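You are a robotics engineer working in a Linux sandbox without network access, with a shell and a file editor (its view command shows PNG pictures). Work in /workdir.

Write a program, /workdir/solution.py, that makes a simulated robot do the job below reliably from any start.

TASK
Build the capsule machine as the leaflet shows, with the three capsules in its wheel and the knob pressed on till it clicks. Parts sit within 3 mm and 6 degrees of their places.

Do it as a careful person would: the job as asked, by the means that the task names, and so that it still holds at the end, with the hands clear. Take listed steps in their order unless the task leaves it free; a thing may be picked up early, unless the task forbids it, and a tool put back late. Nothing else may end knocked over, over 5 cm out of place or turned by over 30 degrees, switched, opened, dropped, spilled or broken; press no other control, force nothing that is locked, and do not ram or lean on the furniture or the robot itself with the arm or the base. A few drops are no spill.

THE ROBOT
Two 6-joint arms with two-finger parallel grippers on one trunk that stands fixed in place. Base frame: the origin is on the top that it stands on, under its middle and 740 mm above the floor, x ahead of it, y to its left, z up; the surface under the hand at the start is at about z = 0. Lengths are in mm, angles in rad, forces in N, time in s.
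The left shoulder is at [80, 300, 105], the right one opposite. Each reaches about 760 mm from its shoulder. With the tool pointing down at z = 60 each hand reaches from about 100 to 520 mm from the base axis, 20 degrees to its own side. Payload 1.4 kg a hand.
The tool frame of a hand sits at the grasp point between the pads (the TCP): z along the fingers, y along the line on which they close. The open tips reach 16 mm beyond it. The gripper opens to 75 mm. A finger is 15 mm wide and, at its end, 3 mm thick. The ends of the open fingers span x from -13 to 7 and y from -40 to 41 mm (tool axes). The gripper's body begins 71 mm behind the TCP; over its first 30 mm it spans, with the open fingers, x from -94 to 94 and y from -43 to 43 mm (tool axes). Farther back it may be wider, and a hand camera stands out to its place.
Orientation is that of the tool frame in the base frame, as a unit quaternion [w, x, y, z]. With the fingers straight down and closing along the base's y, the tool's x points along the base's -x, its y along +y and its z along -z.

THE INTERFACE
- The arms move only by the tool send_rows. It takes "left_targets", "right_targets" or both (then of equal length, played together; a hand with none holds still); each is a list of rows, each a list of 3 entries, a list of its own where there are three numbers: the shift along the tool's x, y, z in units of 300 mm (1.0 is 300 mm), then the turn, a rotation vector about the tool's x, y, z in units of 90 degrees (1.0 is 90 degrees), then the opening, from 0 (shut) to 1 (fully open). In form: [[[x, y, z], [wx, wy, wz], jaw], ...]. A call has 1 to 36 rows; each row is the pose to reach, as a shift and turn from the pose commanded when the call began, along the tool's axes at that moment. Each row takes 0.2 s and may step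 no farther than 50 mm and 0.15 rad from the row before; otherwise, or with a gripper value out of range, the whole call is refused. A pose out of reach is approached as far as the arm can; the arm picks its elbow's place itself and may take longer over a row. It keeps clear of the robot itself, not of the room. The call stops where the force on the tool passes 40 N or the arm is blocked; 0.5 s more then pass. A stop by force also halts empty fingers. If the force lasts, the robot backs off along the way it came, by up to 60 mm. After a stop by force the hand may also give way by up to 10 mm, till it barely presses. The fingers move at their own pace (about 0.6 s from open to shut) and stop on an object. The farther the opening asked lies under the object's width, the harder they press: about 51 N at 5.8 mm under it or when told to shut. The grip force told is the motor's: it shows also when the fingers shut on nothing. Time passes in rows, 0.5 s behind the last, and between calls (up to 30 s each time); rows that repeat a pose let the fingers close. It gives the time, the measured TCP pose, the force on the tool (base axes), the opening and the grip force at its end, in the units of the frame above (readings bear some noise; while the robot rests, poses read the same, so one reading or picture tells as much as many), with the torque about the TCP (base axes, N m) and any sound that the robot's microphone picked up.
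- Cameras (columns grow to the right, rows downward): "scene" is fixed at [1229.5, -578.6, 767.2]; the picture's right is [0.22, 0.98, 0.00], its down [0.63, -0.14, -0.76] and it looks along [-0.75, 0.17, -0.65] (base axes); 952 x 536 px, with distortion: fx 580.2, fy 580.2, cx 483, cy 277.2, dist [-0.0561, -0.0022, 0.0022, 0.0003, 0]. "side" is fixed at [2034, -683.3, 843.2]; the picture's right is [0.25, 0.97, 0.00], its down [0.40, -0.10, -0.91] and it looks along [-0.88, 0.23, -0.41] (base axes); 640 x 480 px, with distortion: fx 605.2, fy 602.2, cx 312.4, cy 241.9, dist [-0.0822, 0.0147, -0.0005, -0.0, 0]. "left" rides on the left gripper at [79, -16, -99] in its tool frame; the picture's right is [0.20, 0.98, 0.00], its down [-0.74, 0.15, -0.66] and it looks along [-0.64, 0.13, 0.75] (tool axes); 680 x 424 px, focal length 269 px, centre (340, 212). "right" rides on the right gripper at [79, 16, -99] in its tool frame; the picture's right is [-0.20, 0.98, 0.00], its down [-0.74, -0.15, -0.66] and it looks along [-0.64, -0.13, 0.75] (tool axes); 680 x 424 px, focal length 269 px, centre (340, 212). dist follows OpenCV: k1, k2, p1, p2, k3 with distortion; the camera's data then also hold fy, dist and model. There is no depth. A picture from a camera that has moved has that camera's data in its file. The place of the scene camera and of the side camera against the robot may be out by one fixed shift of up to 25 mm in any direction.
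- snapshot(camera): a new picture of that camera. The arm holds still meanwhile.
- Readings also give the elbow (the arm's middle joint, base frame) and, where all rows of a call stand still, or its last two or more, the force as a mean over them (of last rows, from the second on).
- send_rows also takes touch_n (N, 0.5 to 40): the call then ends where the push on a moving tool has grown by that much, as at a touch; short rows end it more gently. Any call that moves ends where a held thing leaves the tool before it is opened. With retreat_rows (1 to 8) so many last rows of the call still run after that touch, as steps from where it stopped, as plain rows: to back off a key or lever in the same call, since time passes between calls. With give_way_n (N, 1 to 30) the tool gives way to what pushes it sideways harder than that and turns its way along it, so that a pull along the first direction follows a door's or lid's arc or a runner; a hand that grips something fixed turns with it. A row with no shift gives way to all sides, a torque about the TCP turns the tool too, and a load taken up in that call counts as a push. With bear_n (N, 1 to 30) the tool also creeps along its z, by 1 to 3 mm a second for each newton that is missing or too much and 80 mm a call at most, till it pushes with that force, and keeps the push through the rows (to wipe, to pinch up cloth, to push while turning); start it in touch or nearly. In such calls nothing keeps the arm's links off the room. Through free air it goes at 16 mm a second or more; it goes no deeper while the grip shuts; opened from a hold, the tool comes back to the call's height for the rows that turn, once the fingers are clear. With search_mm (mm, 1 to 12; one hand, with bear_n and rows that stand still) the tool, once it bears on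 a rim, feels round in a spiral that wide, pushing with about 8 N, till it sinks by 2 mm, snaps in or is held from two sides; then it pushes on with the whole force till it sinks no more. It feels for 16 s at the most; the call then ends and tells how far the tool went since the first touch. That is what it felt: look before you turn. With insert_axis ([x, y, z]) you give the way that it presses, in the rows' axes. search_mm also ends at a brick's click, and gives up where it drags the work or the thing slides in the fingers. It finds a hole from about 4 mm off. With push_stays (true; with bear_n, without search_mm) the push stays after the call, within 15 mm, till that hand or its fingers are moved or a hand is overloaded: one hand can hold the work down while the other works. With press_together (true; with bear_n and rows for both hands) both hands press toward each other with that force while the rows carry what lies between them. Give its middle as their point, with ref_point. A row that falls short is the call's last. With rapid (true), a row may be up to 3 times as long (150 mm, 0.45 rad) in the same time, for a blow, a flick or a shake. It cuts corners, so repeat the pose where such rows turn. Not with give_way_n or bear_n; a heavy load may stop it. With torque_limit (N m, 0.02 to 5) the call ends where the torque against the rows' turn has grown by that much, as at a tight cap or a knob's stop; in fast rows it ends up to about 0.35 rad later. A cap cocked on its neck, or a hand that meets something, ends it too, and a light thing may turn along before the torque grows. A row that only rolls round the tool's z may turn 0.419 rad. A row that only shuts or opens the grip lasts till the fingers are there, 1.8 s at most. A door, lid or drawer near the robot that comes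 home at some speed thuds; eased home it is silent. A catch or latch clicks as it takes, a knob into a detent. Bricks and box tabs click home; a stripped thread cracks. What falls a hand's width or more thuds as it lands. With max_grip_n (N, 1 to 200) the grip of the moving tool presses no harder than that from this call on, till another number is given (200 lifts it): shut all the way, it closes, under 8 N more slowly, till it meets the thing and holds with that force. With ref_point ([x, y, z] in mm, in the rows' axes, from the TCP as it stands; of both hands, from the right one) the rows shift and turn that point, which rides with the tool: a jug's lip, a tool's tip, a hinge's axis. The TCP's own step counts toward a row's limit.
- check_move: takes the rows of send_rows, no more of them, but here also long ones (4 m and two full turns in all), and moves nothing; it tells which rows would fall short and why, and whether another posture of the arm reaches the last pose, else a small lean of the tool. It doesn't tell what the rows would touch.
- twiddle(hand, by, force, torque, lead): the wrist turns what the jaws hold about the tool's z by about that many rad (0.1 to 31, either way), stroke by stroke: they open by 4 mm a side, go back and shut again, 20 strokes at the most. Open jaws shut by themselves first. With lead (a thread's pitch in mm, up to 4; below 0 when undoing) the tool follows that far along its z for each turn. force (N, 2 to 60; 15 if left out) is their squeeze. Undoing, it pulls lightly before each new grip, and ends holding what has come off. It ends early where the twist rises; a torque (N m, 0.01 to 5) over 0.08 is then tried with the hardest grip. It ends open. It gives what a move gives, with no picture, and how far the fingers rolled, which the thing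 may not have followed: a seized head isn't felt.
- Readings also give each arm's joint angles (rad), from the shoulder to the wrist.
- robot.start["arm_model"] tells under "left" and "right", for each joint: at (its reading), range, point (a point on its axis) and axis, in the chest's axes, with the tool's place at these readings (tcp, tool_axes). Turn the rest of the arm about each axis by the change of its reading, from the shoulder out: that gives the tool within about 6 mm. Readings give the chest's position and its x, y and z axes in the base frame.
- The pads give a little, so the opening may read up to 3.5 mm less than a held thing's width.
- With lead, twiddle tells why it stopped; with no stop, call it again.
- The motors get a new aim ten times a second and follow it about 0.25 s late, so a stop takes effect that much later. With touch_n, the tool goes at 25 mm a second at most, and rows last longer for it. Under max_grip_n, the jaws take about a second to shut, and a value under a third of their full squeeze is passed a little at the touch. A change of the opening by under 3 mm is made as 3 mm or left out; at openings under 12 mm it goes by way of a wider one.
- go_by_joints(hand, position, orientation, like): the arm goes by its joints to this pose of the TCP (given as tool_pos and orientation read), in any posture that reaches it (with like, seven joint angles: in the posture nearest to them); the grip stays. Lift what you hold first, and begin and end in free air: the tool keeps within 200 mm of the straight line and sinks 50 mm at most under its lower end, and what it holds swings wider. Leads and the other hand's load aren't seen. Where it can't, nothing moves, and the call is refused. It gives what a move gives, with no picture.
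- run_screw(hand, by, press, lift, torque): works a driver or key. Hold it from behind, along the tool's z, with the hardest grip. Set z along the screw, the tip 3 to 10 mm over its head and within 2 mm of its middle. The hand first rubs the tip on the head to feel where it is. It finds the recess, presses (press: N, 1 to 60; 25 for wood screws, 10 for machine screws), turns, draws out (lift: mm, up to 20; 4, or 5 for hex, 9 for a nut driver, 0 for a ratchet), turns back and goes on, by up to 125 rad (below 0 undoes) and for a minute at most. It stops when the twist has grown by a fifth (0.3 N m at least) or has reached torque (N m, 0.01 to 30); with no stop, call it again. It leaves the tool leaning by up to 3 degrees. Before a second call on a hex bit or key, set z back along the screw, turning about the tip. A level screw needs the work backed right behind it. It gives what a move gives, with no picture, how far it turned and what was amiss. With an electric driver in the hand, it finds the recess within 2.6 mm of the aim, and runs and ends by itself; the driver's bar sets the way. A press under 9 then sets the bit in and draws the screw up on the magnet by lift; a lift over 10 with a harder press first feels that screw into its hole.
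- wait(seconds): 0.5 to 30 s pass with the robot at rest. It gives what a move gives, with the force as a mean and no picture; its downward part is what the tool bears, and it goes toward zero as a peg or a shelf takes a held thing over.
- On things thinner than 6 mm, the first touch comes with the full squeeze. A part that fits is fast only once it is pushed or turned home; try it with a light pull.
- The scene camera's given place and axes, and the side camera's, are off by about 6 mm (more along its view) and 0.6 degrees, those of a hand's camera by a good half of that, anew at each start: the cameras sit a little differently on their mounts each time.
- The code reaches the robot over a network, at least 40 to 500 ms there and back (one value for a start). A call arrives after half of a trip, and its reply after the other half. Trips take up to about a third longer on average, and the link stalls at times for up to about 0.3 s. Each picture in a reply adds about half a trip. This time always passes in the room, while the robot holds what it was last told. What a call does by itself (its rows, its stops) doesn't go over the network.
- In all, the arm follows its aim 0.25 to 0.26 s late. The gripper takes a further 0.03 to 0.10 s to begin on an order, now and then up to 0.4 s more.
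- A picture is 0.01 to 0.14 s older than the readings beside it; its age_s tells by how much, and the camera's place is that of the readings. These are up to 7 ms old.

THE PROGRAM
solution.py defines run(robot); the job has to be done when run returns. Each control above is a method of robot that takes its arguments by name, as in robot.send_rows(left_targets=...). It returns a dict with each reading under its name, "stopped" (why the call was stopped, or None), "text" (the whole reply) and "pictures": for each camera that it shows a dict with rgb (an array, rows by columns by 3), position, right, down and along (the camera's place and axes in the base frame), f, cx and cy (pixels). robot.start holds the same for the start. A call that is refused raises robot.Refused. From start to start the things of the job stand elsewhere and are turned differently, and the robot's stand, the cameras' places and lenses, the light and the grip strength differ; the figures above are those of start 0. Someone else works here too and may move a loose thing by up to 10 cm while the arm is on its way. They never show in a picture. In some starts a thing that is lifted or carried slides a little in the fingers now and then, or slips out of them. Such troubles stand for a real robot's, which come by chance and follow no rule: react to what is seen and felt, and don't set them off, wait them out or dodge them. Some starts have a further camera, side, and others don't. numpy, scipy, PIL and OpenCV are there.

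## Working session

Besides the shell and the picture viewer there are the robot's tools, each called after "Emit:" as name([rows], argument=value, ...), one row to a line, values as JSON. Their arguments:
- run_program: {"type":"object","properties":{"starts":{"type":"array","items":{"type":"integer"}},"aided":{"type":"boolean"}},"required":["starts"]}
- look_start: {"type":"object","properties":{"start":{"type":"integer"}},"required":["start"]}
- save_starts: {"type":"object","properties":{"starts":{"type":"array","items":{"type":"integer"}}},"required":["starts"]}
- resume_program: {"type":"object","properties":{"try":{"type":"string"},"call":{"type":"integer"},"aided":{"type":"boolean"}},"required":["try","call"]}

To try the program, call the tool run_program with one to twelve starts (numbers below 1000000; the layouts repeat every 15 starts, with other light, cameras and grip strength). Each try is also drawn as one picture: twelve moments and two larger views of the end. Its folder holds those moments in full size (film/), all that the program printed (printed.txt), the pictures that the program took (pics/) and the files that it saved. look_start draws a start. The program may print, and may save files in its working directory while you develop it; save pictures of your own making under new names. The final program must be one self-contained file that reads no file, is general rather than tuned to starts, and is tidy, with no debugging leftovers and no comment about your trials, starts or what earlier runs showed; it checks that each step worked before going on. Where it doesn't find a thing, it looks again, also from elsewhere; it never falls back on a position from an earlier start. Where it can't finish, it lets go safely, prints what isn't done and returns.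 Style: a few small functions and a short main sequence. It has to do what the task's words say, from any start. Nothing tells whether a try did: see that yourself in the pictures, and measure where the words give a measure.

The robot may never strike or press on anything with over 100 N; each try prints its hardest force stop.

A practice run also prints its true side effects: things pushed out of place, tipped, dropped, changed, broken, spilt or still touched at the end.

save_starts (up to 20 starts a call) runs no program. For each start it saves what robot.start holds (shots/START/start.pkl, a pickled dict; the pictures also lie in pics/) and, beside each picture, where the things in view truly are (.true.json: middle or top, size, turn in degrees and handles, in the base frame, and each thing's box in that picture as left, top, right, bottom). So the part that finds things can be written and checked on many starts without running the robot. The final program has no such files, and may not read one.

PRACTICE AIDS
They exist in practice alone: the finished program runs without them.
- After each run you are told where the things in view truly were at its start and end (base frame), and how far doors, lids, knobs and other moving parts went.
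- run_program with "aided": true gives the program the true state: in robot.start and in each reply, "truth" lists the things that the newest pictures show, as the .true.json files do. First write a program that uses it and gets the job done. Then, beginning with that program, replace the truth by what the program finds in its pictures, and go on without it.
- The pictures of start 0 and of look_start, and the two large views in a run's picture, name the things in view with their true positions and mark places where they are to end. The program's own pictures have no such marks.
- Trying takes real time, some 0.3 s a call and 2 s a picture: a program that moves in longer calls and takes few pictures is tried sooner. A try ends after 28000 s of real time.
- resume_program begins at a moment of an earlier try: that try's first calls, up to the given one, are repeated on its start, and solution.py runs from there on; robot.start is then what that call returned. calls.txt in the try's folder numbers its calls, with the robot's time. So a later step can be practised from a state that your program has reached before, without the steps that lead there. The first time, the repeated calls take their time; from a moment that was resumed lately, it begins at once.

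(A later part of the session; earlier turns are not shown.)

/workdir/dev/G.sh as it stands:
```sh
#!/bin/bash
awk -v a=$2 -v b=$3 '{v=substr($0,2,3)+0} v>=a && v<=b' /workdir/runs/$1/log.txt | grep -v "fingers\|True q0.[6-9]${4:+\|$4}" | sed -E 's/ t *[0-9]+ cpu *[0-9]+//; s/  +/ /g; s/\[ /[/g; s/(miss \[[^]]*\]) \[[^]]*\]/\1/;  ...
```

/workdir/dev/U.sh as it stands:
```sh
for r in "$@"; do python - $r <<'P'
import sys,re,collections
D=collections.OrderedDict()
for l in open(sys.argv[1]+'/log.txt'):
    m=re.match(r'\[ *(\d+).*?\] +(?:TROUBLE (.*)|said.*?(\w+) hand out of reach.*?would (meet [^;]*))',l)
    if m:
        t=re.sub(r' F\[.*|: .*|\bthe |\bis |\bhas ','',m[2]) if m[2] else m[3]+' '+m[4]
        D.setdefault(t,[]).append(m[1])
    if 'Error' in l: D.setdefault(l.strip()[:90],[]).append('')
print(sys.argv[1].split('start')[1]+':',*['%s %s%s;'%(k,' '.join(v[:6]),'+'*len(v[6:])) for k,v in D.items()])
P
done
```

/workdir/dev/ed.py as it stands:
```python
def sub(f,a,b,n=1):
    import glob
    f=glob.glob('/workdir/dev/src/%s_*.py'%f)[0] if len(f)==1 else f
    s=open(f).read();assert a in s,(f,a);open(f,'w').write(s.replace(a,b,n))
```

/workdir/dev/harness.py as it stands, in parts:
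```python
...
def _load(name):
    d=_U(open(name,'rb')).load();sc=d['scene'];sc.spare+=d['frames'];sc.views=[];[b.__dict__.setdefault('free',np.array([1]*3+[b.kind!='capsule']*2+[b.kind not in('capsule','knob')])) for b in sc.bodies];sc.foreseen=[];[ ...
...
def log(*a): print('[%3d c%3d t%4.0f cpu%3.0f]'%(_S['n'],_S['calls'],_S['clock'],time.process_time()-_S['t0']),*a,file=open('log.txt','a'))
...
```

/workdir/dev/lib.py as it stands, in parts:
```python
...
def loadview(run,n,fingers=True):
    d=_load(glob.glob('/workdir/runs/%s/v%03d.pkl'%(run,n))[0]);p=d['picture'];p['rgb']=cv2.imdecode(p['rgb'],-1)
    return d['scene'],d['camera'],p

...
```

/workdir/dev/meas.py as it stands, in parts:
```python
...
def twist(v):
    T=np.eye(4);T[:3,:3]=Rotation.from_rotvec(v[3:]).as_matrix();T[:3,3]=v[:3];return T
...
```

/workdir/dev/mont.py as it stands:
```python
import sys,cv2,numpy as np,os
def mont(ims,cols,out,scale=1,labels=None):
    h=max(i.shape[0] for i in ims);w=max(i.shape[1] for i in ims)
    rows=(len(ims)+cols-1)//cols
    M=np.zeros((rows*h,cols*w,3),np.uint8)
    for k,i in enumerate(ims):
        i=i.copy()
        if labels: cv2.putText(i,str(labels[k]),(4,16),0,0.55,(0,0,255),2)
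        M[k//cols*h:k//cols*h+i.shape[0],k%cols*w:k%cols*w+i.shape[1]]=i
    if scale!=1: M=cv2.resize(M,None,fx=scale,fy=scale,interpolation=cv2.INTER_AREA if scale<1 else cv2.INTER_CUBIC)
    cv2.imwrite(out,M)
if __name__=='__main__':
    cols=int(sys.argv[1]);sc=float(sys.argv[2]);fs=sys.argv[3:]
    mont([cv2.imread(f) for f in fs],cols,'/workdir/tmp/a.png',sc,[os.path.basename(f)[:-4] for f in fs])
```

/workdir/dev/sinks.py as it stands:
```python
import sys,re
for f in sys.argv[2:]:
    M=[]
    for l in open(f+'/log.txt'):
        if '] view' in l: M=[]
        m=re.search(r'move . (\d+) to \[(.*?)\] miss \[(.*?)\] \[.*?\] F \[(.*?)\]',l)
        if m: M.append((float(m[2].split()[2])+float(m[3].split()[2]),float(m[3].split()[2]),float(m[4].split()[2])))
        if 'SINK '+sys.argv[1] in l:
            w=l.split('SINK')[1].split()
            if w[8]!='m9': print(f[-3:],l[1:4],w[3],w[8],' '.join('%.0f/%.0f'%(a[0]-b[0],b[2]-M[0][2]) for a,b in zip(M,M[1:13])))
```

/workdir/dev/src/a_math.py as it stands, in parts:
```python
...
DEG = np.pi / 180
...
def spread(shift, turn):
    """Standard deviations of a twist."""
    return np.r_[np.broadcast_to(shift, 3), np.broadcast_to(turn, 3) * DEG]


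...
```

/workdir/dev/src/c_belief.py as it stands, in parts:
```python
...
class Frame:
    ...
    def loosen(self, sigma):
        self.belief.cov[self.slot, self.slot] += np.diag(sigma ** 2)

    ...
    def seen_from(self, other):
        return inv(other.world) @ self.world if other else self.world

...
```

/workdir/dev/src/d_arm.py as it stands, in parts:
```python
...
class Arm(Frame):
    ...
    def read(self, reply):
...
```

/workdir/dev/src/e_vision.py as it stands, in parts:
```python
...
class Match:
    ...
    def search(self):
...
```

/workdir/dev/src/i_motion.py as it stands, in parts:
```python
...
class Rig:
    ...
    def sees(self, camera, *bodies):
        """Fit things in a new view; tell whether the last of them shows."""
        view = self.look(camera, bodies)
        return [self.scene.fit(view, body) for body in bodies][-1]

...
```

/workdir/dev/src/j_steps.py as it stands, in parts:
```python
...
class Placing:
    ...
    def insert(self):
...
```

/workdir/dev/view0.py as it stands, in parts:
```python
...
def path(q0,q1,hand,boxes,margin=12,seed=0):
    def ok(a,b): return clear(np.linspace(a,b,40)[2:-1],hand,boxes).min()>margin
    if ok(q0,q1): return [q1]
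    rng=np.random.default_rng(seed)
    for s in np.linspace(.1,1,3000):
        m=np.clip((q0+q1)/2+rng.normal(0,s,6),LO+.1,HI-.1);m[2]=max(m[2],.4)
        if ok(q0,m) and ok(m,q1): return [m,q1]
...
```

Emit:
run_program(starts=[196,202,203,204,205,207,208,200,198,197])

```text
start 196: the program ran to its end; ended at 1692 s after 1248 calls; force stops 0; side effects: none; picture: runs/036_start196/film.png
truly, at the start (base frame, mm): machine housing middle [354.0, -309.0, 54.0], turned -48.0 degrees; capsule ramp middle [519.0, -171.0, 20.0], turned 91.0 degrees; catch cup middle [354.0, -2.0, 14.0], turned -57.0 degrees; deck plate middle [491.0, -435.0, 14.0], turned 137.0 degrees; dosing wheel middle [617.0, -591.0, 59.0], turned 167.0 degrees; prize capsule middle [705.0, -500.0, 15.0], turned -63.0 degrees; prize capsule middle [775.0, -555.0, 15.0], turned -97.0 degrees; prize capsule middle [759.0, -465.0, 15.0], turned 114.0 degrees; grooved post middle [239.0, 66.0, 47.0], turned 145.0 degrees; window pane middle [259.0, -117.0, 52.0], turned 144.0 degrees; grooved post middle [134.0, 56.0, 47.0], turned 135.0 degrees; window pane middle [229.0, -157.0, 52.0], turned 144.0 degrees; grooved post middle [66.0, -135.0, 47.0], turned 117.0 degrees; window pane middle [199.0, -197.0, 52.0], turned 144.0 degrees; grooved post middle [-7.0, -126.0, 47.0], turned 132.0 degrees; window pane middle [169.0, -238.0, 52.0], turned 144.0 degrees
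truly, at the end (base frame, mm): machine housing middle [354.0, -309.0, 54.0], turned -48.0 degrees; capsule ramp middle [344.0, -319.0, 30.0], turned -48.0 degrees; catch cup middle [297.0, -360.0, 20.0], turned -48.0 degrees; deck plate middle [376.0, -290.0, 86.0], turned -48.0 degrees; dosing wheel middle [376.0, -290.0, 139.0], turned -138.0 degrees; prize capsule middle [354.0, -264.0, 95.0], turned -108.0 degrees; prize capsule middle [400.0, -315.0, 95.0], turned -125.0 degrees; prize capsule middle [401.0, -268.0, 95.0], turned 173.0 degrees; grooved post middle [281.0, -284.0, 127.0], turned 132.0 degrees; window pane middle [422.0, -340.0, 122.0], turned -138.0 degrees; grooved post middle [371.0, -385.0, 127.0], turned -45.0 degrees; window pane middle [427.0, -245.0, 122.0], turned 132.0 degrees; grooved post middle [382.0, -193.0, 127.0], turned 132.0 degrees; window pane middle [332.0, -238.0, 122.0], turned -138.0 degrees; grooved post middle [473.0, -295.0, 127.0], turned 131.0 degrees; window pane middle [326.0, -335.0, 122.0], turned 132.0 degrees
The capsule machine is built.

start 202: the program ran to its end; ended at 1913 s after 1242 calls; force stops 0; side effects: none; picture: runs/036_start202/film.png
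truly, at the start (base frame, mm): machine housing middle [383.0, -247.0, 54.0], turned 141.0 degrees; capsule ramp middle [446.0, -63.0, 20.0], turned -118.0 degrees; catch cup middle [524.0, -126.0, 14.0], turned -110.0 degrees; deck plate middle [472.0, -432.0, 14.0], turned 134.0 degrees; dosing wheel middle [623.0, -526.0, 59.0], turned -54.0 degrees; prize capsule middle [688.0, -625.0, 15.0], turned -54.0 degrees; prize capsule middle [717.0, -428.0, 15.0], turned 116.0 degrees; prize capsule middle [772.0, -519.0, 15.0], turned 11.0 degrees; grooved post middle [233.0, 51.0, 47.0], turned 147.0 degrees; window pane middle [249.0, -101.0, 52.0], turned 139.0 degrees; grooved post middle [167.0, -3.0, 47.0], turned 108.0 degrees; window pane middle [216.0, -139.0, 52.0], turned 139.0 degrees; grooved post middle [74.0, -128.0, 47.0], turned 139.0 degrees; window pane middle [184.0, -176.0, 52.0], turned 139.0 degrees; grooved post middle [18.0, -174.0, 47.0], turned 176.0 degrees; window pane middle [151.0, -214.0, 52.0], turned 139.0 degrees
truly, at the end (base frame, mm): machine housing middle [383.0, -247.0, 54.0], turned 141.0 degrees; capsule ramp middle [391.0, -236.0, 30.0], turned 141.0 degrees; catch cup middle [432.0, -187.0, 20.0], turned 141.0 degrees; deck plate middle [363.0, -270.0, 86.0], turned 141.0 degrees; dosing wheel middle [364.0, -271.0, 139.0], turned -39.0 degrees; prize capsule middle [342.0, -295.0, 95.0], turned 45.0 degrees; prize capsule middle [342.0, -249.0, 95.0], turned 108.0 degrees; prize capsule middle [390.0, -292.0, 95.0], turned 9.0 degrees; grooved post middle [268.0, -280.0, 127.0], turned 51.0 degrees; window pane middle [416.0, -313.0, 122.0], turned -129.0 degrees; grooved post middle [354.0, -175.0, 127.0], turned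 51.0 degrees; window pane middle [311.0, -227.0, 122.0], turned -130.0 degrees; grooved post middle [460.0, -261.0, 127.0], turned 51.0 degrees; window pane middle [407.0, -218.0, 122.0], turned 141.0 degrees; grooved post middle [373.0, -366.0, 127.0], turned 51.0 degrees; window pane middle [321.0, -323.0, 122.0], turned 141.0 degrees
The capsule machine is built.

start 203: the program ran to its end; ended at 1618 s after 1246 calls; force stops 0; side effects: none; picture: runs/036_start203/film.png
truly, at the start (base frame, mm): machine housing middle [304.0, -184.0, 54.0], turned 130.0 degrees; capsule ramp middle [424.0, -63.0, 20.0], turned 73.0 degrees; catch cup middle [367.0, 3.0, 14.0], turned -55.0 degrees; deck plate middle [418.0, -381.0, 14.0], turned -29.0 degrees; dosing wheel middle [553.0, -608.0, 59.0], turned 102.0 degrees; prize capsule middle [660.0, -389.0, 15.0], turned -113.0 degrees; prize capsule middle [480.0, -514.0, 15.0], turned -63.0 degrees; prize capsule middle [713.0, -475.0, 15.0], turned -101.0 degrees; grooved post middle [119.0, 96.0, 47.0], turned 163.0 degrees; window pane middle [207.0, -22.0, 52.0], turned 136.0 degrees; grooved post middle [204.0, 111.0, 47.0], turned 146.0 degrees; window pane middle [173.0, -58.0, 52.0], turned 136.0 degrees; grooved post middle [12.0, -147.0, 47.0], turned 172.0 degrees; window pane middle [138.0, -94.0, 52.0], turned 136.0 degrees; grooved post middle [-46.0, -71.0, 47.0], turned 141.0 degrees; window pane middle [103.0, -130.0, 52.0], turned 136.0 degrees
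truly, at the end (base frame, mm): machine housing middle [310.0, -193.0, 54.0], turned 132.0 degrees; capsule ramp middle [321.0, -184.0, 30.0], turned 132.0 degrees; catch cup middle [367.0, -142.0, 20.0], turned 132.0 degrees; deck plate middle [289.0, -214.0, 86.0], turned 132.0 degrees; dosing wheel middle [289.0, -214.0, 139.0], turned 131.0 degrees; prize capsule middle [274.0, -181.0, 95.0], turned -116.0 degrees; prize capsule middle [264.0, -238.0, 95.0], turned 3.0 degrees; prize capsule middle [313.0, -240.0, 95.0], turned -67.0 degrees; grooved post middle [384.0, -219.0, 127.0], turned 132.0 degrees; window pane middle [339.0, -168.0, 122.0], turned 132.0 degrees; grooved post middle [192.0, -209.0, 127.0], turned 132.0 degrees; window pane middle [238.0, -259.0, 122.0], turned -48.0 degrees; grooved post middle [293.0, -117.0, 127.0], turned 131.0 degrees; window pane middle [334.0, -263.0, 122.0], turned 42.0 degrees; grooved post middle [283.0, -309.0, 127.0], turned 133.0 degrees; window pane middle [242.0, -163.0, 122.0], turned 42.0 degrees
The capsule machine is built.

start 204: the program ran to its end; ended at 1763 s after 1240 calls; force stops 0; side effects: none; picture: runs/036_start204/film.png
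truly, at the start (base frame, mm): machine housing middle [308.0, -291.0, 54.0], turned 133.0 degrees; capsule ramp middle [329.0, 29.0, 20.0], turned 14.0 degrees; catch cup middle [455.0, -191.0, 14.0], turned -124.0 degrees; deck plate middle [456.0, -400.0, 14.0], turned 137.0 degrees; dosing wheel middle [666.0, -578.0, 59.0], turned 111.0 degrees; prize capsule middle [650.0, -411.0, 15.0], turned 9.0 degrees; prize capsule middle [727.0, -478.0, 15.0], turned -17.0 degrees; prize capsule middle [758.0, -414.0, 15.0], turned -176.0 degrees; grooved post middle [130.0, -20.0, 47.0], turned 104.0 degrees; window pane middle [263.0, -73.0, 52.0], turned 130.0 degrees; grooved post middle [170.0, 80.0, 47.0], turned 129.0 degrees; window pane middle [224.0, -105.0, 52.0], turned 130.0 degrees; grooved post middle [17.0, -81.0, 47.0], turned 162.0 degrees; window pane middle [186.0, -137.0, 52.0], turned 130.0 degrees; grooved post middle [99.0, 34.0, 47.0], turned 136.0 degrees; window pane middle [148.0, -169.0, 52.0], turned 130.0 degrees
truly, at the end (base frame, mm): machine housing middle [308.0, -291.0, 54.0], turned 133.0 degrees; capsule ramp middle [318.0, -281.0, 30.0], turned 133.0 degrees; catch cup middle [364.0, -239.0, 20.0], turned 133.0 degrees; deck plate middle [285.0, -312.0, 86.0], turned 133.0 degrees; dosing wheel middle [286.0, -313.0, 139.0], turned 134.0 degrees; prize capsule middle [260.0, -337.0, 95.0], turned 51.0 degrees; prize capsule middle [262.0, -287.0, 95.0], turned -69.0 degrees; prize capsule middle [308.0, -337.0, 95.0], turned 173.0 degrees; grooved post middle [190.0, -310.0, 127.0], turned -47.0 degrees; window pane middle [240.0, -262.0, 122.0], turned 43.0 degrees; grooved post middle [289.0, -216.0, 127.0], turned 133.0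 degrees; window pane middle [332.0, -362.0, 122.0], turned -137.0 degrees; grooved post middle [382.0, -315.0, 127.0], turned 133.0 degrees; window pane middle [244.0, -355.0, 122.0], turned -38.0 degrees; grooved post middle [283.0, -409.0, 127.0], turned -47.0 degrees; window pane middle [336.0, -265.0, 122.0], turned -47.0 degrees
The capsule machine is built.

start 205: the program ran to its end; ended at 1716 s after 1245 calls; force stops 0; side effects: none; picture: runs/036_start205/film.png
truly, at the start (base frame, mm): machine housing middle [380.0, -266.0, 54.0], turned 136.0 degrees; capsule ramp middle [227.0, 90.0, 20.0], turned 6.0 degrees; catch cup middle [467.0, -111.0, 14.0], turned -34.0 degrees; deck plate middle [444.0, -470.0, 14.0], turned 126.0 degrees; dosing wheel middle [614.0, -581.0, 59.0], turned -132.0 degrees; prize capsule middle [545.0, -192.0, 15.0], turned -142.0 degrees; prize capsule middle [759.0, -545.0, 15.0], turned -54.0 degrees; prize capsule middle [715.0, -504.0, 15.0], turned -163.0 degrees; grooved post middle [170.0, 4.0, 47.0], turned 121.0 degrees; window pane middle [282.0, -55.0, 52.0], turned 136.0 degrees; grooved post middle [87.0, 10.0, 47.0], turned 160.0 degrees; window pane middle [247.0, -91.0, 52.0], turned 136.0 degrees; grooved post middle [51.0, -98.0, 47.0], turned 127.0 degrees; window pane middle [212.0, -127.0, 52.0], turned 136.0 degrees; grooved post middle [77.0, -147.0, 47.0], turned 147.0 degrees; window pane middle [177.0, -163.0, 52.0], turned 136.0 degrees
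truly, at the end (base frame, mm): machine housing middle [333.0, -283.0, 54.0], turned 137.0 degrees; capsule ramp middle [343.0, -273.0, 30.0], turned 136.0 degrees; catch cup middle [386.0, -227.0, 20.0], turned 137.0 degrees; deck plate middle [312.0, -305.0, 86.0], turned 137.0 degrees; dosing wheel middle [312.0, -305.0, 139.0], turned -43.0 degrees; prize capsule middle [288.0, -327.0, 95.0], turned -93.0 degrees; prize capsule middle [336.0, -328.0, 95.0], turned -83.0 degrees; prize capsule middle [284.0, -288.0, 95.0], turned 169.0 degrees; grooved post middle [409.0, -302.0, 127.0], turned 47.0 degrees; window pane middle [362.0, -352.0, 122.0], turned -134.0 degrees; grooved post middle [310.0, -209.0, 127.0], turned 47.0 degrees; window pane middle [263.0, -259.0, 122.0], turned -133.0 degrees; grooved post middle [216.0, -307.0, 127.0], turned 47.0 degrees; window pane middle [359.0, -256.0, 122.0], turned 137.0 degrees; grooved post middle [315.0, -401.0, 127.0], turned 47.0 degrees; window pane middle [266.0, -354.0, 122.0], turned -43.0 degrees
The capsule machine is built.

start 207: the program ran to its end; ended at 1598 s after 1089 calls; force stops 0; side effects: none; picture: runs/036_start207/film.png
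truly, at the start (base frame, mm): machine housing middle [323.0, -308.0, 54.0], turned 129.0 degrees; capsule ramp middle [220.0, 100.0, 20.0], turned -164.0 degrees; catch cup middle [398.0, -154.0, 14.0], turned 37.0 degrees; deck plate middle [417.0, -496.0, 14.0], turned 130.0 degrees; dosing wheel middle [546.0, -610.0, 59.0], turned 43.0 degrees; prize capsule middle [656.0, -478.0, 15.0], turned -143.0 degrees; prize capsule middle [713.0, -536.0, 15.0], turned -133.0 degrees; prize capsule middle [684.0, -616.0, 15.0], turned -137.0 degrees; grooved post middle [293.0, -37.0, 47.0], turned 150.0 degrees; window pane middle [260.0, -95.0, 52.0], turned 135.0 degrees; grooved post middle [152.0, -33.0, 47.0], turned 151.0 degrees; window pane middle [225.0, -130.0, 52.0], turned 135.0 degrees; grooved post middle [55.0, -127.0, 47.0], turned 106.0 degrees; window pane middle [189.0, -165.0, 52.0], turned 135.0 degrees; grooved post middle [2.0, -102.0, 47.0], turned 104.0 degrees; window pane middle [153.0, -200.0, 52.0], turned 135.0 degrees
truly, at the end (base frame, mm): machine housing middle [323.0, -308.0, 54.0], turned 129.0 degrees; capsule ramp middle [334.0, -300.0, 30.0], turned 129.0 degrees; catch cup middle [383.0, -260.0, 20.0], turned 129.0 degrees; deck plate middle [299.0, -327.0, 86.0], turned 129.0 degrees; dosing wheel middle [299.0, -327.0, 139.0], turned -49.0 degrees; prize capsule middle [275.0, -355.0, 95.0], turned 5.0 degrees; prize capsule middle [324.0, -354.0, 95.0], turned -149.0 degrees; prize capsule middle [279.0, -301.0, 95.0], turned -143.0 degrees; grooved post middle [204.0, -317.0, 127.0], turned 129.0 degrees; window pane middle [257.0, -274.0, 122.0], turned -141.0 degrees; grooved post middle [395.0, -337.0, 127.0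], turned 39.0 degrees; window pane middle [247.0, -370.0, 122.0], turned 129.0 degrees; grooved post middle [289.0, -423.0, 127.0], turned 39.0 degrees; window pane middle [342.0, -379.0, 122.0], turned 39.0 degrees; grooved post middle [310.0, -232.0, 127.0], turned 40.0 degrees; window pane middle [352.0, -285.0, 122.0], turned -51.0 degrees
The capsule machine is built.

start 208: the program ran to its end; ended at 2604 s after 1421 calls; force stops 0; side effects: none; picture: runs/036_start208/film.png
truly, at the start (base frame, mm): machine housing middle [419.0, -234.0, 54.0], turned 125.0 degrees; capsule ramp middle [202.0, -410.0, 20.0], turned -134.0 degrees; catch cup middle [315.0, 8.0, 14.0], turned 139.0 degrees; deck plate middle [485.0, -446.0, 14.0], turned 133.0 degrees; dosing wheel middle [564.0, -587.0, 59.0], turned 47.0 degrees; prize capsule middle [779.0, -565.0, 15.0], turned 96.0 degrees; prize capsule middle [673.0, -470.0, 15.0], turned 158.0 degrees; prize capsule middle [811.0, -473.0, 15.0], turned 124.0 degrees; grooved post middle [166.0, -4.0, 47.0], turned 126.0 degrees; window pane middle [257.0, -81.0, 52.0], turned 137.0 degrees; grooved post middle [230.0, 60.0, 47.0], turned 104.0 degrees; window pane middle [223.0, -118.0, 52.0], turned 137.0 degrees; grooved post middle [59.0, -81.0, 47.0], turned 143.0 degrees; window pane middle [188.0, -154.0, 52.0], turned 137.0 degrees; grooved post middle [87.0, 21.0, 47.0], turned 165.0 degrees; window pane middle [154.0, -190.0, 52.0], turned 137.0 degrees
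truly, at the end (base frame, mm): machine housing middle [419.0, -234.0, 54.0], turned 125.0 degrees; capsule ramp middle [431.0, -225.0, 30.0], turned 125.0 degrees; catch cup middle [483.0, -190.0, 20.0], turned 125.0 degrees; deck plate middle [394.0, -250.0, 86.0], turned 125.0 degrees; dosing wheel middle [395.0, -249.0, 139.0], turned 125.0 degrees; prize capsule middle [367.0, -269.0, 95.0], turned 179.0 degrees; prize capsule middle [375.0, -223.0, 95.0], turned 138.0 degrees; prize capsule middle [421.0, -273.0, 96.0], turned -155.0 degrees; grooved post middle [300.0, -234.0, 127.0], turned 123.0 degrees; window pane middle [434.0, -306.0, 122.0], turned -145.0 degrees; grooved post middle [377.0, -345.0, 127.0], turned 37.0 degrees; window pane middle [235.0, -140.0, 24.0], turned 142.0 degrees; grooved post middle [411.0, -156.0, 127.0], turned 125.0 degrees; window pane middle [450.0, -212.0, 122.0], turned 125.0 degrees; grooved post middle [489.0, -267.0, 127.0], turned 35.0 degrees; window pane middle [339.0, -290.0, 122.0], turned 125.0 degrees
Stopped: not found: pane
Not in place: lid, knob, pane

start 200: the program ran to its end; ended at 2022 s after 1195 calls; force stops 0; side effects: none; picture: runs/036_start200/film.png
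truly, at the start (base frame, mm): machine housing middle [410.0, -244.0, 54.0], turned 129.0 degrees; capsule ramp middle [188.0, 103.0, 20.0], turned -45.0 degrees; catch cup middle [318.0, 1.0, 14.0], turned 124.0 degrees; deck plate middle [517.0, -451.0, 14.0], turned 147.0 degrees; dosing wheel middle [701.0, -627.0, 59.0], turned 106.0 degrees; prize capsule middle [690.0, -461.0, 15.0], turned 32.0 degrees; prize capsule middle [754.0, -491.0, 15.0], turned -168.0 degrees; prize capsule middle [549.0, -613.0, 15.0], turned -13.0 degrees; grooved post middle [149.0, -33.0, 47.0], turned 96.0 degrees; window pane middle [237.0, -106.0, 52.0], turned 137.0 degrees; grooved post middle [124.0, 11.0, 47.0], turned 167.0 degrees; window pane middle [203.0, -142.0, 52.0], turned 137.0 degrees; grooved post middle [51.0, -117.0, 47.0], turned 119.0 degrees; window pane middle [169.0, -179.0, 52.0], turned 137.0 degrees; grooved post middle [79.0, -81.0, 47.0], turned 136.0 degrees; window pane middle [134.0, -215.0, 52.0], turned 137.0 degrees
truly, at the end (base frame, mm): machine housing middle [410.0, -244.0, 54.0], turned 129.0 degrees; capsule ramp middle [421.0, -236.0, 30.0], turned 129.0 degrees; catch cup middle [470.0, -196.0, 20.0], turned 129.0 degrees; deck plate middle [387.0, -264.0, 86.0], turned 129.0 degrees; dosing wheel middle [387.0, -264.0, 139.0], turned 129.0 degrees; prize capsule middle [418.0, -285.0, 95.0], turned 148.0 degrees; prize capsule middle [371.0, -233.0, 94.0], turned -137.0 degrees; prize capsule middle [368.0, -295.0, 96.0], turned 31.0 degrees; grooved post middle [377.0, -359.0, 127.0], turned -51.0 degrees; window pane middle [429.0, -317.0, 122.0], turned -141.0 degrees; grooved post middle [396.0, -168.0, 127.0], turned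 129.0 degrees; window pane middle [343.0, -211.0, 122.0], turned -141.0 degrees; grooved post middle [291.0, -254.0, 127.0], turned 129.0 degrees; window pane middle [334.0, -307.0, 122.0], turned 129.0 degrees; grooved post middle [482.0, -273.0, 127.0], turned 132.0 degrees; window pane middle [439.0, -220.0, 122.0], turned -51.0 degrees
The capsule machine is built.

start 198: the simulator could not run this start; take another

start 197: the program ran to its end; ended at 1719 s after 1257 calls; force stops 0; side effects: none; picture: runs/036_start197/film.png
truly, at the start (base frame, mm): machine housing middle [386.0, -255.0, 54.0], turned 133.0 degrees; capsule ramp middle [307.0, -19.0, 20.0], turned 142.0 degrees; catch cup middle [273.0, 64.0, 14.0], turned -92.0 degrees; deck plate middle [492.0, -480.0, 14.0], turned 49.0 degrees; dosing wheel middle [685.0, -668.0, 59.0], turned 43.0 degrees; prize capsule middle [700.0, -503.0, 15.0], turned 178.0 degrees; prize capsule middle [764.0, -571.0, 15.0], turned -140.0 degrees; prize capsule middle [764.0, -398.0, 15.0], turned -149.0 degrees; grooved post middle [203.0, 6.0, 47.0], turned 119.0 degrees; window pane middle [279.0, -95.0, 52.0], turned 135.0 degrees; grooved post middle [74.0, -118.0, 47.0], turned 147.0 degrees; window pane middle [244.0, -131.0, 52.0], turned 135.0 degrees; grooved post middle [151.0, -27.0, 47.0], turned 127.0 degrees; window pane middle [209.0, -166.0, 52.0], turned 135.0 degrees; grooved post middle [33.0, -181.0, 47.0], turned 124.0 degrees; window pane middle [173.0, -202.0, 52.0], turned 135.0 degrees
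truly, at the end (base frame, mm): machine housing middle [386.0, -255.0, 54.0], turned 133.0 degrees; capsule ramp middle [397.0, -245.0, 30.0], turned 133.0 degrees; catch cup middle [443.0, -203.0, 20.0], turned 132.0 degrees; deck plate middle [364.0, -276.0, 86.0], turned 133.0 degrees; dosing wheel middle [365.0, -276.0, 139.0], turned 42.0 degrees; prize capsule middle [340.0, -252.0, 95.0], turned 120.0 degrees; prize capsule middle [384.0, -302.0, 95.0], turned -162.0 degrees; prize capsule middle [342.0, -301.0, 95.0], turned -124.0 degrees; grooved post middle [268.0, -272.0, 127.0], turned 131.0 degrees; window pane middle [414.0, -230.0, 122.0], turned 133.0 degrees; grooved post middle [461.0, -280.0, 127.0], turned 133.0 degrees; window pane middle [411.0, -325.0, 122.0], turned -138.0 degrees; grooved post middle [368.0, -180.0, 127.0], turned 134.0 degrees; window pane middle [319.0, -226.0, 122.0], turned -137.0 degrees; grooved post middle [360.0, -372.0, 127.0], turned -46.0 degrees; window pane middle [314.0, -322.0, 122.0], turned 133.0 degrees
The capsule machine is built.
```

```bash
cd /workdir && rm -rf runs/036_start198; bash dev/U.sh runs/036_*; cat > dev/P.sh <<'E'
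grep -h "fit v[0-9]* $4\|WATCH\|SINK\|TROUBLE\|GRASP\|PLAN\|RELEASE\|said" /workdir/runs/$1/log.txt | awk -v a=$2 -v b=$3 '{v=substr($0,2,3)+0} v>=a && v<=b' | sed -E 's/^\[ *([0-9]+)[^]]*\] +/\1 /; s/  +/ /g; s/-?0\.0/0/g; s/fit v[0-9]+ [a-z0-9]+ //; s/ s[0-9.]+ / /; s/\| (0 ){5}0//; s/\| m[0-9]+//' | cut -c1-90
E
bash dev/P.sh 036_start204 0 999 xx | grep "PLAN pane"; bash dev/P.sh 036_start208 0 999 xx | grep "PLAN pane"
```

```text
196:
197: knob not where it was 344;
200: cup swung in fingers 23 25;
202:
203: cup does not sit in its place 38; right meet the robot's body 211;
204: no clear way for right arm 199; right hand lost its load 322;
205: right arm held up 275;
207: wheel not where it was 100;
208: cup not where it was 11; post moved 204; right hand lost its load 296; not found 320 344 368 392 416; no place to look from for right arm 334 337 338 339 343 363++++++++++;
248 PLAN pane1 right merit 33 tilt 24 grip [-20. 0. 54.] to housing -68.0 0 80 0 0 90
263 PLAN pane3 right merit 35 tilt 32 grip [20. 0. 66.] to housing 0 -68.0 80 0 0 180
282 PLAN pane0 right merit 38 tilt 32 grip [20. 0. 66.] to housing 68.0 0 80 0 0 -90
297 PLAN pane2 right merit 33 tilt 24 grip [20. 0. 42.] to housing 0 68.0 94.0 0 0 180
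239 PLAN pane0 right merit 26 tilt 16 grip [20. 0. 54.] to housing 0 68.0 80 0 0 180
256 PLAN pane1 left merit 33 tilt 64 grip [-20. 0. 66.] to housing 0 -68.0 108.0 0 0 180
274 PLAN pane3 right merit 39 tilt 32 grip [20. 0. 66.] to housing -68.0 0 80 0 0 -90
291 PLAN pane2 right merit 43 tilt 32 grip [20. 0. 66.] to housing 68.0 0 80 0 0 -90
```

```bash
cd /workdir && bash dev/P.sh 036_start204 305 316 pane2 | cut -c1-70; python dev/sinks.py pane runs/036_start204 | tail -2; bash dev/P.sh 036_start208 295 297 pane2; bash dev/P.sh 036_start204 321 323 xx; python dev/show.py 036_start204 3 0.7 310o 311o 312o 313o 314o 315o
```

```text
305 True q0.66 n135 | 0.9 -4.1 -2.6 1.1 1.5 -3.2
306 True q0.65 n80 | -0.3 1.3 0.8 -0.3 0.4 0.5
306 WATCH pane -2.1 1.4 93.6 -0.7 -1.5 -1.9  
307 True q0.25 n117 | -0.1 -1.2 -0.7 0.4 0.2 -1.5
308 True q0.64 n85 | -0.1 -0.4 -0.3 -0.1 0.1 0.2
308 WATCH pane -0.6 1.2 76.0 -0.3 -0.2 -1.6  
309 True q0.25 n116 | 0 -1.2 -0.6 0.4 0.4 -1.5
310 True q0.27 n89 | -3.1 -0.1 -1.7 0.2 3.0 -0.1
310 WATCH pane 3.4 1.5 75.7 -0.4 -3.6 -0.7  
311 True q0.30 n119 | 2.9 -1.4 -0.2 0.5 -1.6 -1.4
312 True q0.37 n72 | 0.3 0 -0.4 0 0.3 0.4
312 WATCH pane -3.6 1.4 77.9 -0.6 1.3 -1.2  
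312 SINK pane -0.9 0.1 -0.5 -0.4 0 -0.4  
313 None q0.38 n59 
314 None q0.65 n14 | -0.1 -0.4 0.3 0 0 0
314 WATCH pane -1.1 0.6 -0.2 -0.4 0.1 -0.7  
314 RELEASE pane 0 0 -14.0 0 0 0  
315 False q0.21 n54 
316 True q0.78 n29 | 0.1 0.2 -8.3 -0.2 2.3 3.5
204 293 1.1 m84 2/0 1/1 0/0 2/0 4/1 4/0 10/0 12/1 13/0 12/1 13/0 12/1
204 312 -0.5 m70 2/5 3/4 -0/5 2/4 5/4 4/4 13/4 11/5 14/4 13/5 12/4
295 True q0.58 n118 | -0.6 0.3 0.4 0 0.1 0
295 GRASP off 0.1 0.7 0.4 -0.1 -0.1 0.4 -> 0.1 0 0.3 -0.1 -0.3 0.1 open 3.3 50.3
296 True q0.76 n141 | -0.6 0.5 0.9 0.6 -0.1 0.7
296 said ['stopped in row 9 (right hand): the held thing left the tool; the commanded pose
296 TROUBLE the right hand has lost its load
321 GRASP off -1.3 0.3 0.2 -0.1 -0.3 0.2 -> -2.5 0.1 -0.1 -0.1 -0.6 0.1 open 30.2 56.1
322 said ['stopped in row 8 (right hand): the held thing left the tool; the commanded pose
322 TROUBLE the right hand has lost its load
```

View /workdir/tmp/a.png

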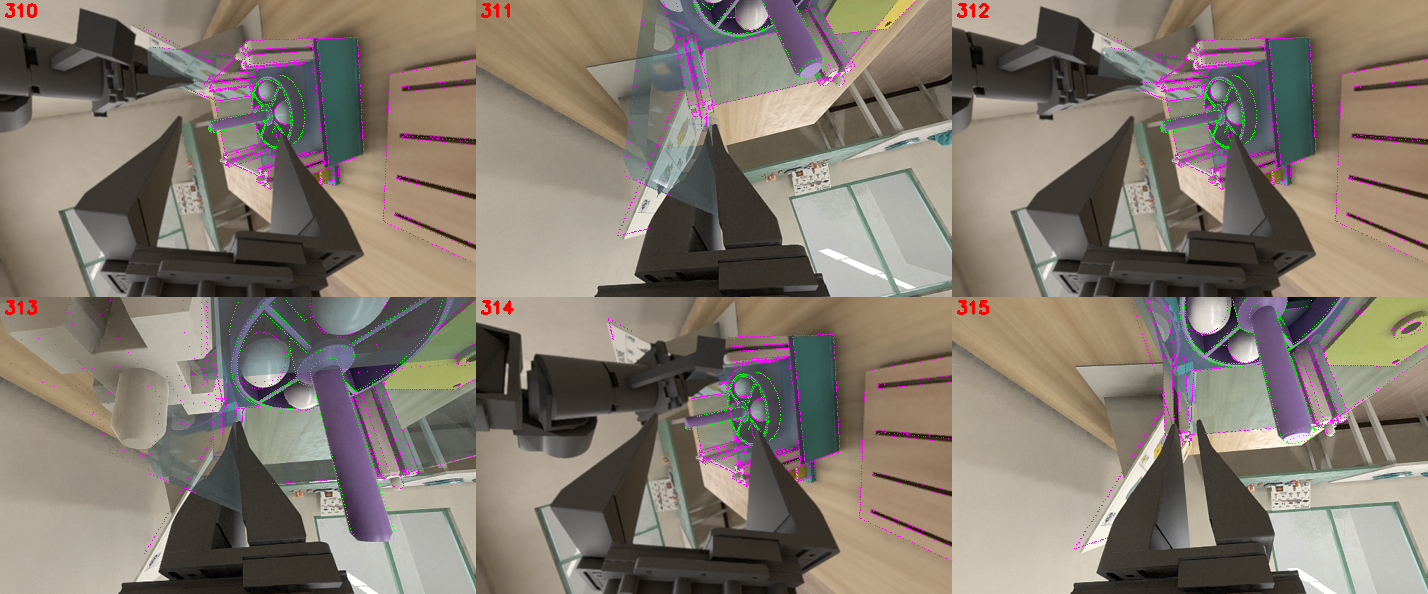

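```bash
cd /workdir && cat > tmp/pp.py <<'E'
exec(open('/workdir/dev/lib.py').read())
import re
for run in sorted(glob.glob('runs/036_*')):
    L=open(run+'/log.txt').read().split('\n');out=[]
    for i,l in enumerate(L):
        if 'RELEASE pane' in l and 'm13' not in l:
            n=int(l[1:4]);sc,_,_=loadview(run[5:],n-1);b=[a.held for a in sc.arms.values() if a.held][0];g=inv(b.local)
            conf=[]
            for m in L[i+1:]:
                if 'ADVANCE' in m: break
                k=re.search(r'pane\d (\w)\w+ q0?(\S+) n(\d+) \S+ \| \S+ \S+ (\S+)',m)
                if k: conf.append('%s%s/%s/%.0f'%(*k.groups()[:3],float(k[4])))
            out.append('%.1f %.1f %.1f %s'%(g[1,3],g[0,1]/DEG,g[2,1]/DEG,','.join(conf)))
    print(run[-3:],' | '.join(out))
E
python tmp/pp.py; grep -n "loosen" dev/src/d_arm.py | cut -c1-170; sed -n '/def edge_profiles/,/^class Match/p' dev/src/e_vision.py
```

```text
196 0.0 -0.4 -1.1 T.58/100/0 | -1.1 -1.0 -1.5 T.80/66/-1 | -0.0 -1.2 -0.4 T.73/75/-1 | 0.4 -1.1 -0.3 T.68/69/-1
197 0.0 -1.2 -0.9 T.83/65/-1 | -0.4 -2.0 -0.2 T.79/72/-1 | 0.3 -1.2 -0.5 T.67/96/-0 | 0.6 -1.2 -0.3 T.69/71/-0
200 -0.4 0.9 -0.7 T.81/66/-1 | -1.0 0.5 -0.1 T.65/101/-1 | -0.4 1.3 -0.5 T.62/105/0 | 0.4 -1.4 -0.3 T.78/67/-2
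202 -0.4 1.2 -0.6 T.72/67/-1 | -0.4 1.3 -0.5 T.63/72/-1 | -0.4 1.3 -0.4 T.85/68/-1 | -0.1 1.4 -0.5 T.83/73/-1
203 0.2 -0.9 -0.8 T.82/65/-1 | 0.7 -0.7 -0.4 T.68/56/-1 | 0.4 -1.0 -0.1 T.81/61/-2 | 0.2 -1.2 0.2 N.00/7/-0,T.75/63/-1
204 -0.5 -0.5 -1.0 T.86/65/-1 | -0.9 0.9 -0.2 T.60/101/-0 | -0.3 0.8 -0.4 T.66/70/-0 | 12.3 -6.8 -3.4 F.21/54/0,T.78/29/-8
205 -0.0 0.9 -0.6 T.83/70/-1 | 0.0 -0.7 -0.7 T.81/66/-1 | -0.1 1.0 -0.9 N.47/107/0,N.47/102/0,T.52/96/1 | -0.5 1.2 -0.3 T.71/102/0
207 -0.2 0.9 -0.8 T.73/72/-1 | 0.2 0.9 -0.7 T.84/66/-1 | 0.8 -1.2 -0.2 T.83/67/-1 | 0.2 -1.4 -0.4 N.48/104/0,T.52/41/-0
208 -0.3 0.5 -0.8 T.63/104/-0 | -0.4 -1.4 0.2 N.00/4/0,T.82/31/-1 | -0.3 1.1 -0.4 T.82/69/-1
    def edge_profiles(self, points, normals, colours, reach, mercy):
        """Along each normal, in half pixels: the strength and the exact place of the edges there."""
        t = np.arange(-2 * reach - 4, 2 * reach + 5, dtype=np.float32) / 2
        line = self.project(points)[:, None] + normals[:, None] * t[:, None]
        rows = [sample(self.contrast, line + k * normals[:, None, ::-1] * [1, -1]) for k in (-1.2, 0, 1.2)]
        across = norm(np.gradient(sum(rows) / 3, axis=1), axis=2) * 2
        sideways = norm(rows[2] - rows[0], axis=2) / 2.4
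        strength = np.maximum(across - self.grain, 0) / (across + 4 + self.grain)
        strength *= across ** 2 / (across ** 2 + 2 * sideways ** 2 + 0.1)
        tone = sample(self.tone, line)
        for colour in set(colours.ravel()) & {*HUES, 'dark', 'snow'}:
            k = np.nonzero((colours == colour).any(1))[0]
            like = likeness(tone[k], colour)
            for side, shift in enumerate((3, -3)):
                beside = np.roll(like, shift, 1)
                strength[k] *= np.select([colours[k, side, None] == name for name in (colour, 'glare')],
                                         [mercy + (1 - mercy) * beside, 1], 1 - 0.7 * beside)
        shaded = (colours == 'shade') @ [1, -1]
        rising = (np.roll(tone[..., 2], -2, 1) - np.roll(tone[..., 2], 2, 1)) * shaded[:, None]
        strength *= np.where(shaded[:, None], np.clip(rising / 0.08, 0.05, 1), 1)
        k = np.nonzero(colours[:, 0] == 'glass')[0]
        tinge = np.abs(tone[k, :, 0] + 0.1) + 0.4 * np.abs(tone[k, :, 1] + 0.08)
        strength[k] = np.sqrt(strength[k]) * np.clip((np.roll(tinge, -3, 1) - np.roll(tinge, 3, 1)) / 0.06, 0.05, 1)
        before, after = np.roll(across, 1, 1), np.roll(across, -1, 1)
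        strength *= (across >= before) & (across > after) & (np.abs(t) <= reach)
        place = t + np.clip(0.25 * (before - after) / np.minimum(before - 2 * across + after, -1e-6), -0.25, 0.25)
        return strength.astype(np.float32), place.astype(np.float32)


def rays_near(origin, rays, solid):
    to = solid.middle - origin
    return np.nonzero(to @ to - (rays @ to) ** 2 < solid.half @ solid.half + 0.1)[0]


class Match:
```

```bash
cd /workdir && python - <<'E'
import sys;sys.path.insert(0,'dev')
from ed import sub
sub('c','''    def leeway(self, T''','''    def jiggle(self, shift, turn):
        """Allow for small motions between the pads; a pane stays in their plane."""
        self.loosen(spread(shift, turn) * ([1, 0.25] * 3 if self.kind == 'pane' else self.free))

    def leeway(self, T''')
sub('j',"body.loosen(body.free * spread(0.7, 1))","body.jiggle(0.7, 1)")
sub('j',"self.body.loosen(self.body.free * spread(0.3, 0.4))","self.body.jiggle(0.3, 0.4)")
sub('j',"self.body.loosen(self.body.free * spread(1, 1.5))","self.body.jiggle(1, 1.5)")
sub('j','''        rig, seen, body.seat = self.rig, False, None''','''        rig, votes, body.seat = self.rig, 0, None''')
sub('j','''            if rig.sees(camera, body):
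                seen = True
''','''            shows = rig.sees(camera, body)
            votes += bool(shows) - (shows is False and body.kind == 'pane')
            if shows and votes > 0:
''')
sub('j',"        if not seen:","        if votes <= 0:")
sub('j',"(off[:, 2] < vertical)\n","(off[:, 2] < vertical) & (off[:, 2] > -2 * vertical)\n")
E
bash dev/P.sh 036_start200 17 32 cup | cut -c1-80; bash dev/P.sh 036_start203 28 38 cup | cut -c1-80 | tail -12; cat > tmp/hs.py <<'E'
exec(open('/workdir/dev/lib.py').read())
last=None
for f in sorted(glob.glob('runs/%s/c*.pkl'%sys.argv[1]),key=lambda f:int(f.split('/c')[-1][:-4])):
    d=_load(f);sc=d['scene'];t=twist(sc.housing.seen_from(sc.cameras['scene']))[:3]
    if last is not None and norm(t-last)>3: print(f[-9:],d['S']['n'],(t-last).round())
    last=t
E
python tmp/hs.py 036_start203
```

```text
18 True q0.67 n222 | 0 -0.2 -0.3 -0.4 -0.3 0.4
19 True q0.78 n101 | -0.5 1.1 0.6 -0.3 -0.6 0.4
19 WATCH cup 3.4 -8.8 27.9 0.1 0.1 1.2  
20 True q0.65 n222 | 0 -0.3 -0.2 0 -0.1 0.1
21 True q0.68 n148 | 0 0.3 0.5 -0.2 -0.2 0.2
21 WATCH cup -0.6 1.0 15.2 0 -0.4 0.1  
21 SINK cup 0.4 -1.0 0.3 -0.3 0.2 0  
22 True q0.71 n161 | 0.1 -0.2 -0.3 0.1 -0.3 0.1
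23 True q0.33 n98 | -0.6 0.8 12.2 1.0 18.1 -1.4
23 TROUBLE the cup has swung in the fingers
23 WATCH cup -0.6 0 12.6 0.9 18.0 -1.4  
24 PLAN cup right merit 33 tilt 19 grip [-4. -0. 17.] to table 309.7 9.1 0 0 0 9
25 True q0.50 n202 | 4.3 -0.9 -11.5 -0.2 -16.3 -0.3
25 TROUBLE the cup has swung in the fingers
25 WATCH cup 1.1 2.5 15.2 16.2 -0.3 -0.2  
26 PLAN cup right merit 48 tilt 9 grip [ 0. 1. 30.] to housing 0 -107.0 6.0 0 0 
29 True q0.66 n224 | -0.2 0 0.1 -0.1 -0.4 0.7
30 True q0.68 n152 | -0.2 1.0 0.7 -0.4 -0.5 0.5
30 WATCH cup 2.1 -7.2 25.9 -0.2 -0.7 1.7  
31 True q0.66 n219 | 0.1 -0.1 -0.1 0.2 0 -0.2
32 True q0.68 n147 | -0.1 0.3 0.5 -0.2 -0.3 0.3
32 WATCH cup -0.6 0.7 15.4 0.1 -0.1 -0.1  
32 SINK cup -0.7 0.7 -0.4 -0.2 0 -0.3  
31 WATCH cup 0.5 0.5 14.8 -0.1 -0.2 -0.1  
31 SINK cup -1.3 -2.6 3.8 -0.6 0.1 0  
32 True q0.33 n129 | 0.1 -0.2 0 -0.2 -0.1 -0.2
33 True q0.37 n145 | 0.3 0.9 -4.4 -4.2 -8.8 0.5
33 WATCH cup 0.2 -3.1 -0.3 -5.2 -8.8 0.6  
33 RELEASE cup 0 0 0 0 0 0  
34 True q0.69 n229 | 0.7 -3.8 2.8 -4.3 -0.1 0
35 True q0.71 n214 | -0.9 -0.3 -0.3 -2.8 -1.7 0
36 True q0.80 n230 | -0.4 -1.2 -1.0 -0.4 2.0 0.2
37 True q0.84 n214 | 1.7 0.6 0.3 -0.1 -0.5 0.2
38 True q0.83 n299 | -0.7 -0.2 1.5 0.4 0.2 -0.1
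38 TROUBLE the cup does not sit in its place
/c961.pkl 295 [-10.   5.  -4.]
```

```bash
cd /workdir && cat > tmp/rm.py <<'E'
import re,glob,numpy as np
for run in sorted(glob.glob('runs/03[46]_*')):
    held=None;out=[]
    for l in open(run+'/log.txt'):
        if m:=re.search(r' PLAN (\w+) (\w+)',l): body,hand=m.groups()
        if 'RAKEPLAN' in l: body,hand='wheel','right'
        if 'GRASP' in l: held=body
        if 'RELEASE' in l or 'lost its' in l: held=None
        if m:=re.search(r'\] view (\w+)',l): cam=m[1]
        if held and (m:=re.search(r'fit v(\d+) %s True.*\| (.*)'%held,l)):
            d=np.array(m[2].split(),float);a,b=np.linalg.norm(d[:3]),np.linalg.norm(d[3:])
            if a>4 or b>4: out.append('%s%s %s %.0f/%.0f'%(m[1],'O' if cam==hand else cam[0],held[:4],a,b))
    print(run[-3:],'; '.join(out))
E
python tmp/rm.py; bash dev/P.sh 036_start203 278 295 xx | cut -c1-80; bash dev/G.sh 036_start203 278 295 "view\|True\|False\|None\|WATCH" | awk '/move/{gsub(/[][]/," ");n=split($0,a," ");f=sqrt(a[n]^2+a[n-1]^2+a[n-2]^2); if(f>8||a[4]>40)print}' | tr -s ' ' | head -20
```

```text
173 227l pane 5/1; 275l pane 10/1; 279l pane 6/0; 286l pane 12/1
185 34O ramp 10/2; 76O whee 3/5; 80s whee 5/4; 286l pane 28/5; 312l pane 7/1; 316l pane 36/29; 325l pane 10/9; 326O pane 11/9; 328O pane 10/7; 393O pane 4/3; 445l pane 5/0; 447l pane 5/1; 453l pane 4/0; 461l pane 5/0; 465l pane 10/0; 467l pane 4/0; 473l pane 5/0; 475l pane 8/0
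188 32O cup 2/7; 103s whee 5/2; 273O pane 19/1; 274r pane 18/0
196 72O whee 6/6; 76s whee 13/9; 77O whee 7/2; 78s whee 7/2; 100s whee 5/3; 271l pane 5/1; 287O pane 17/13; 288l pane 18/12
197 89O whee 1/4; 287O pane 5/2; 326l pane 6/0; 356l knob 4/1
200 23l cup 12/18; 25O cup 12/16; 89s whee 4/1; 252O pane 2/4; 253l pane 6/1; 299O pane 4/2; 308l pane 6/0
202 28O cup 4/1; 29l cup 5/1; 96s whee 4/0; 98s whee 4/1; 117s whee 4/1; 236O post 10/1; 310l pane 4/0
203 33l cup 5/10; 205l post 2/5; 213l post 4/13; 278l pane 13/1; 290l pane 12/1
204 295l pane 5/1; 305O pane 5/4
205 85O whee 4/2; 88s whee 4/0; 326l pane 6/3; 360l knob 8/1; 362l knob 8/1
207 71s whee 5/8; 157l caps 6/0
208 101s whee 5/1
278 WATCH pane 12.7 -6.0 84.2 0.8 -0.3 -1.8  
280 WATCH pane 10.8 -16.2 104.0 -1.8 0.5 -3.0  
282 WATCH pane 1.7 -3.9 92.4 -1.2 -0.4 -0.8  
284 WATCH pane 2.5 -1.8 94.7 -0.7 -0.3 0.3  
286 WATCH pane -0.7 0.8 91.3 0.2 0.2 -0.8  
286 SINK pane -1.7 -0.3 81.9 1.3 0.7 0.3  
288 WATCH pane -1.5 -0.7 83.5 1.5 0.9 0  
290 WATCH pane -3.6 -3.1 93.3 1.8 0.7 -0.7  
292 WATCH pane -0.8 0.5 92.8 0 0.3 0.1  
292 SINK pane 0.4 -2.5 1.1 -1.0 0 0.3  
294 WATCH pane 1.0 -2.1 1.2 -1.3 -0.2 -0.1  
294 RELEASE pane 0 -1.7 0 0 0 0  
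294 move r 57 to 249 -274 191 miss 0.9 0.1 1.4 F -2 0 -2 
```

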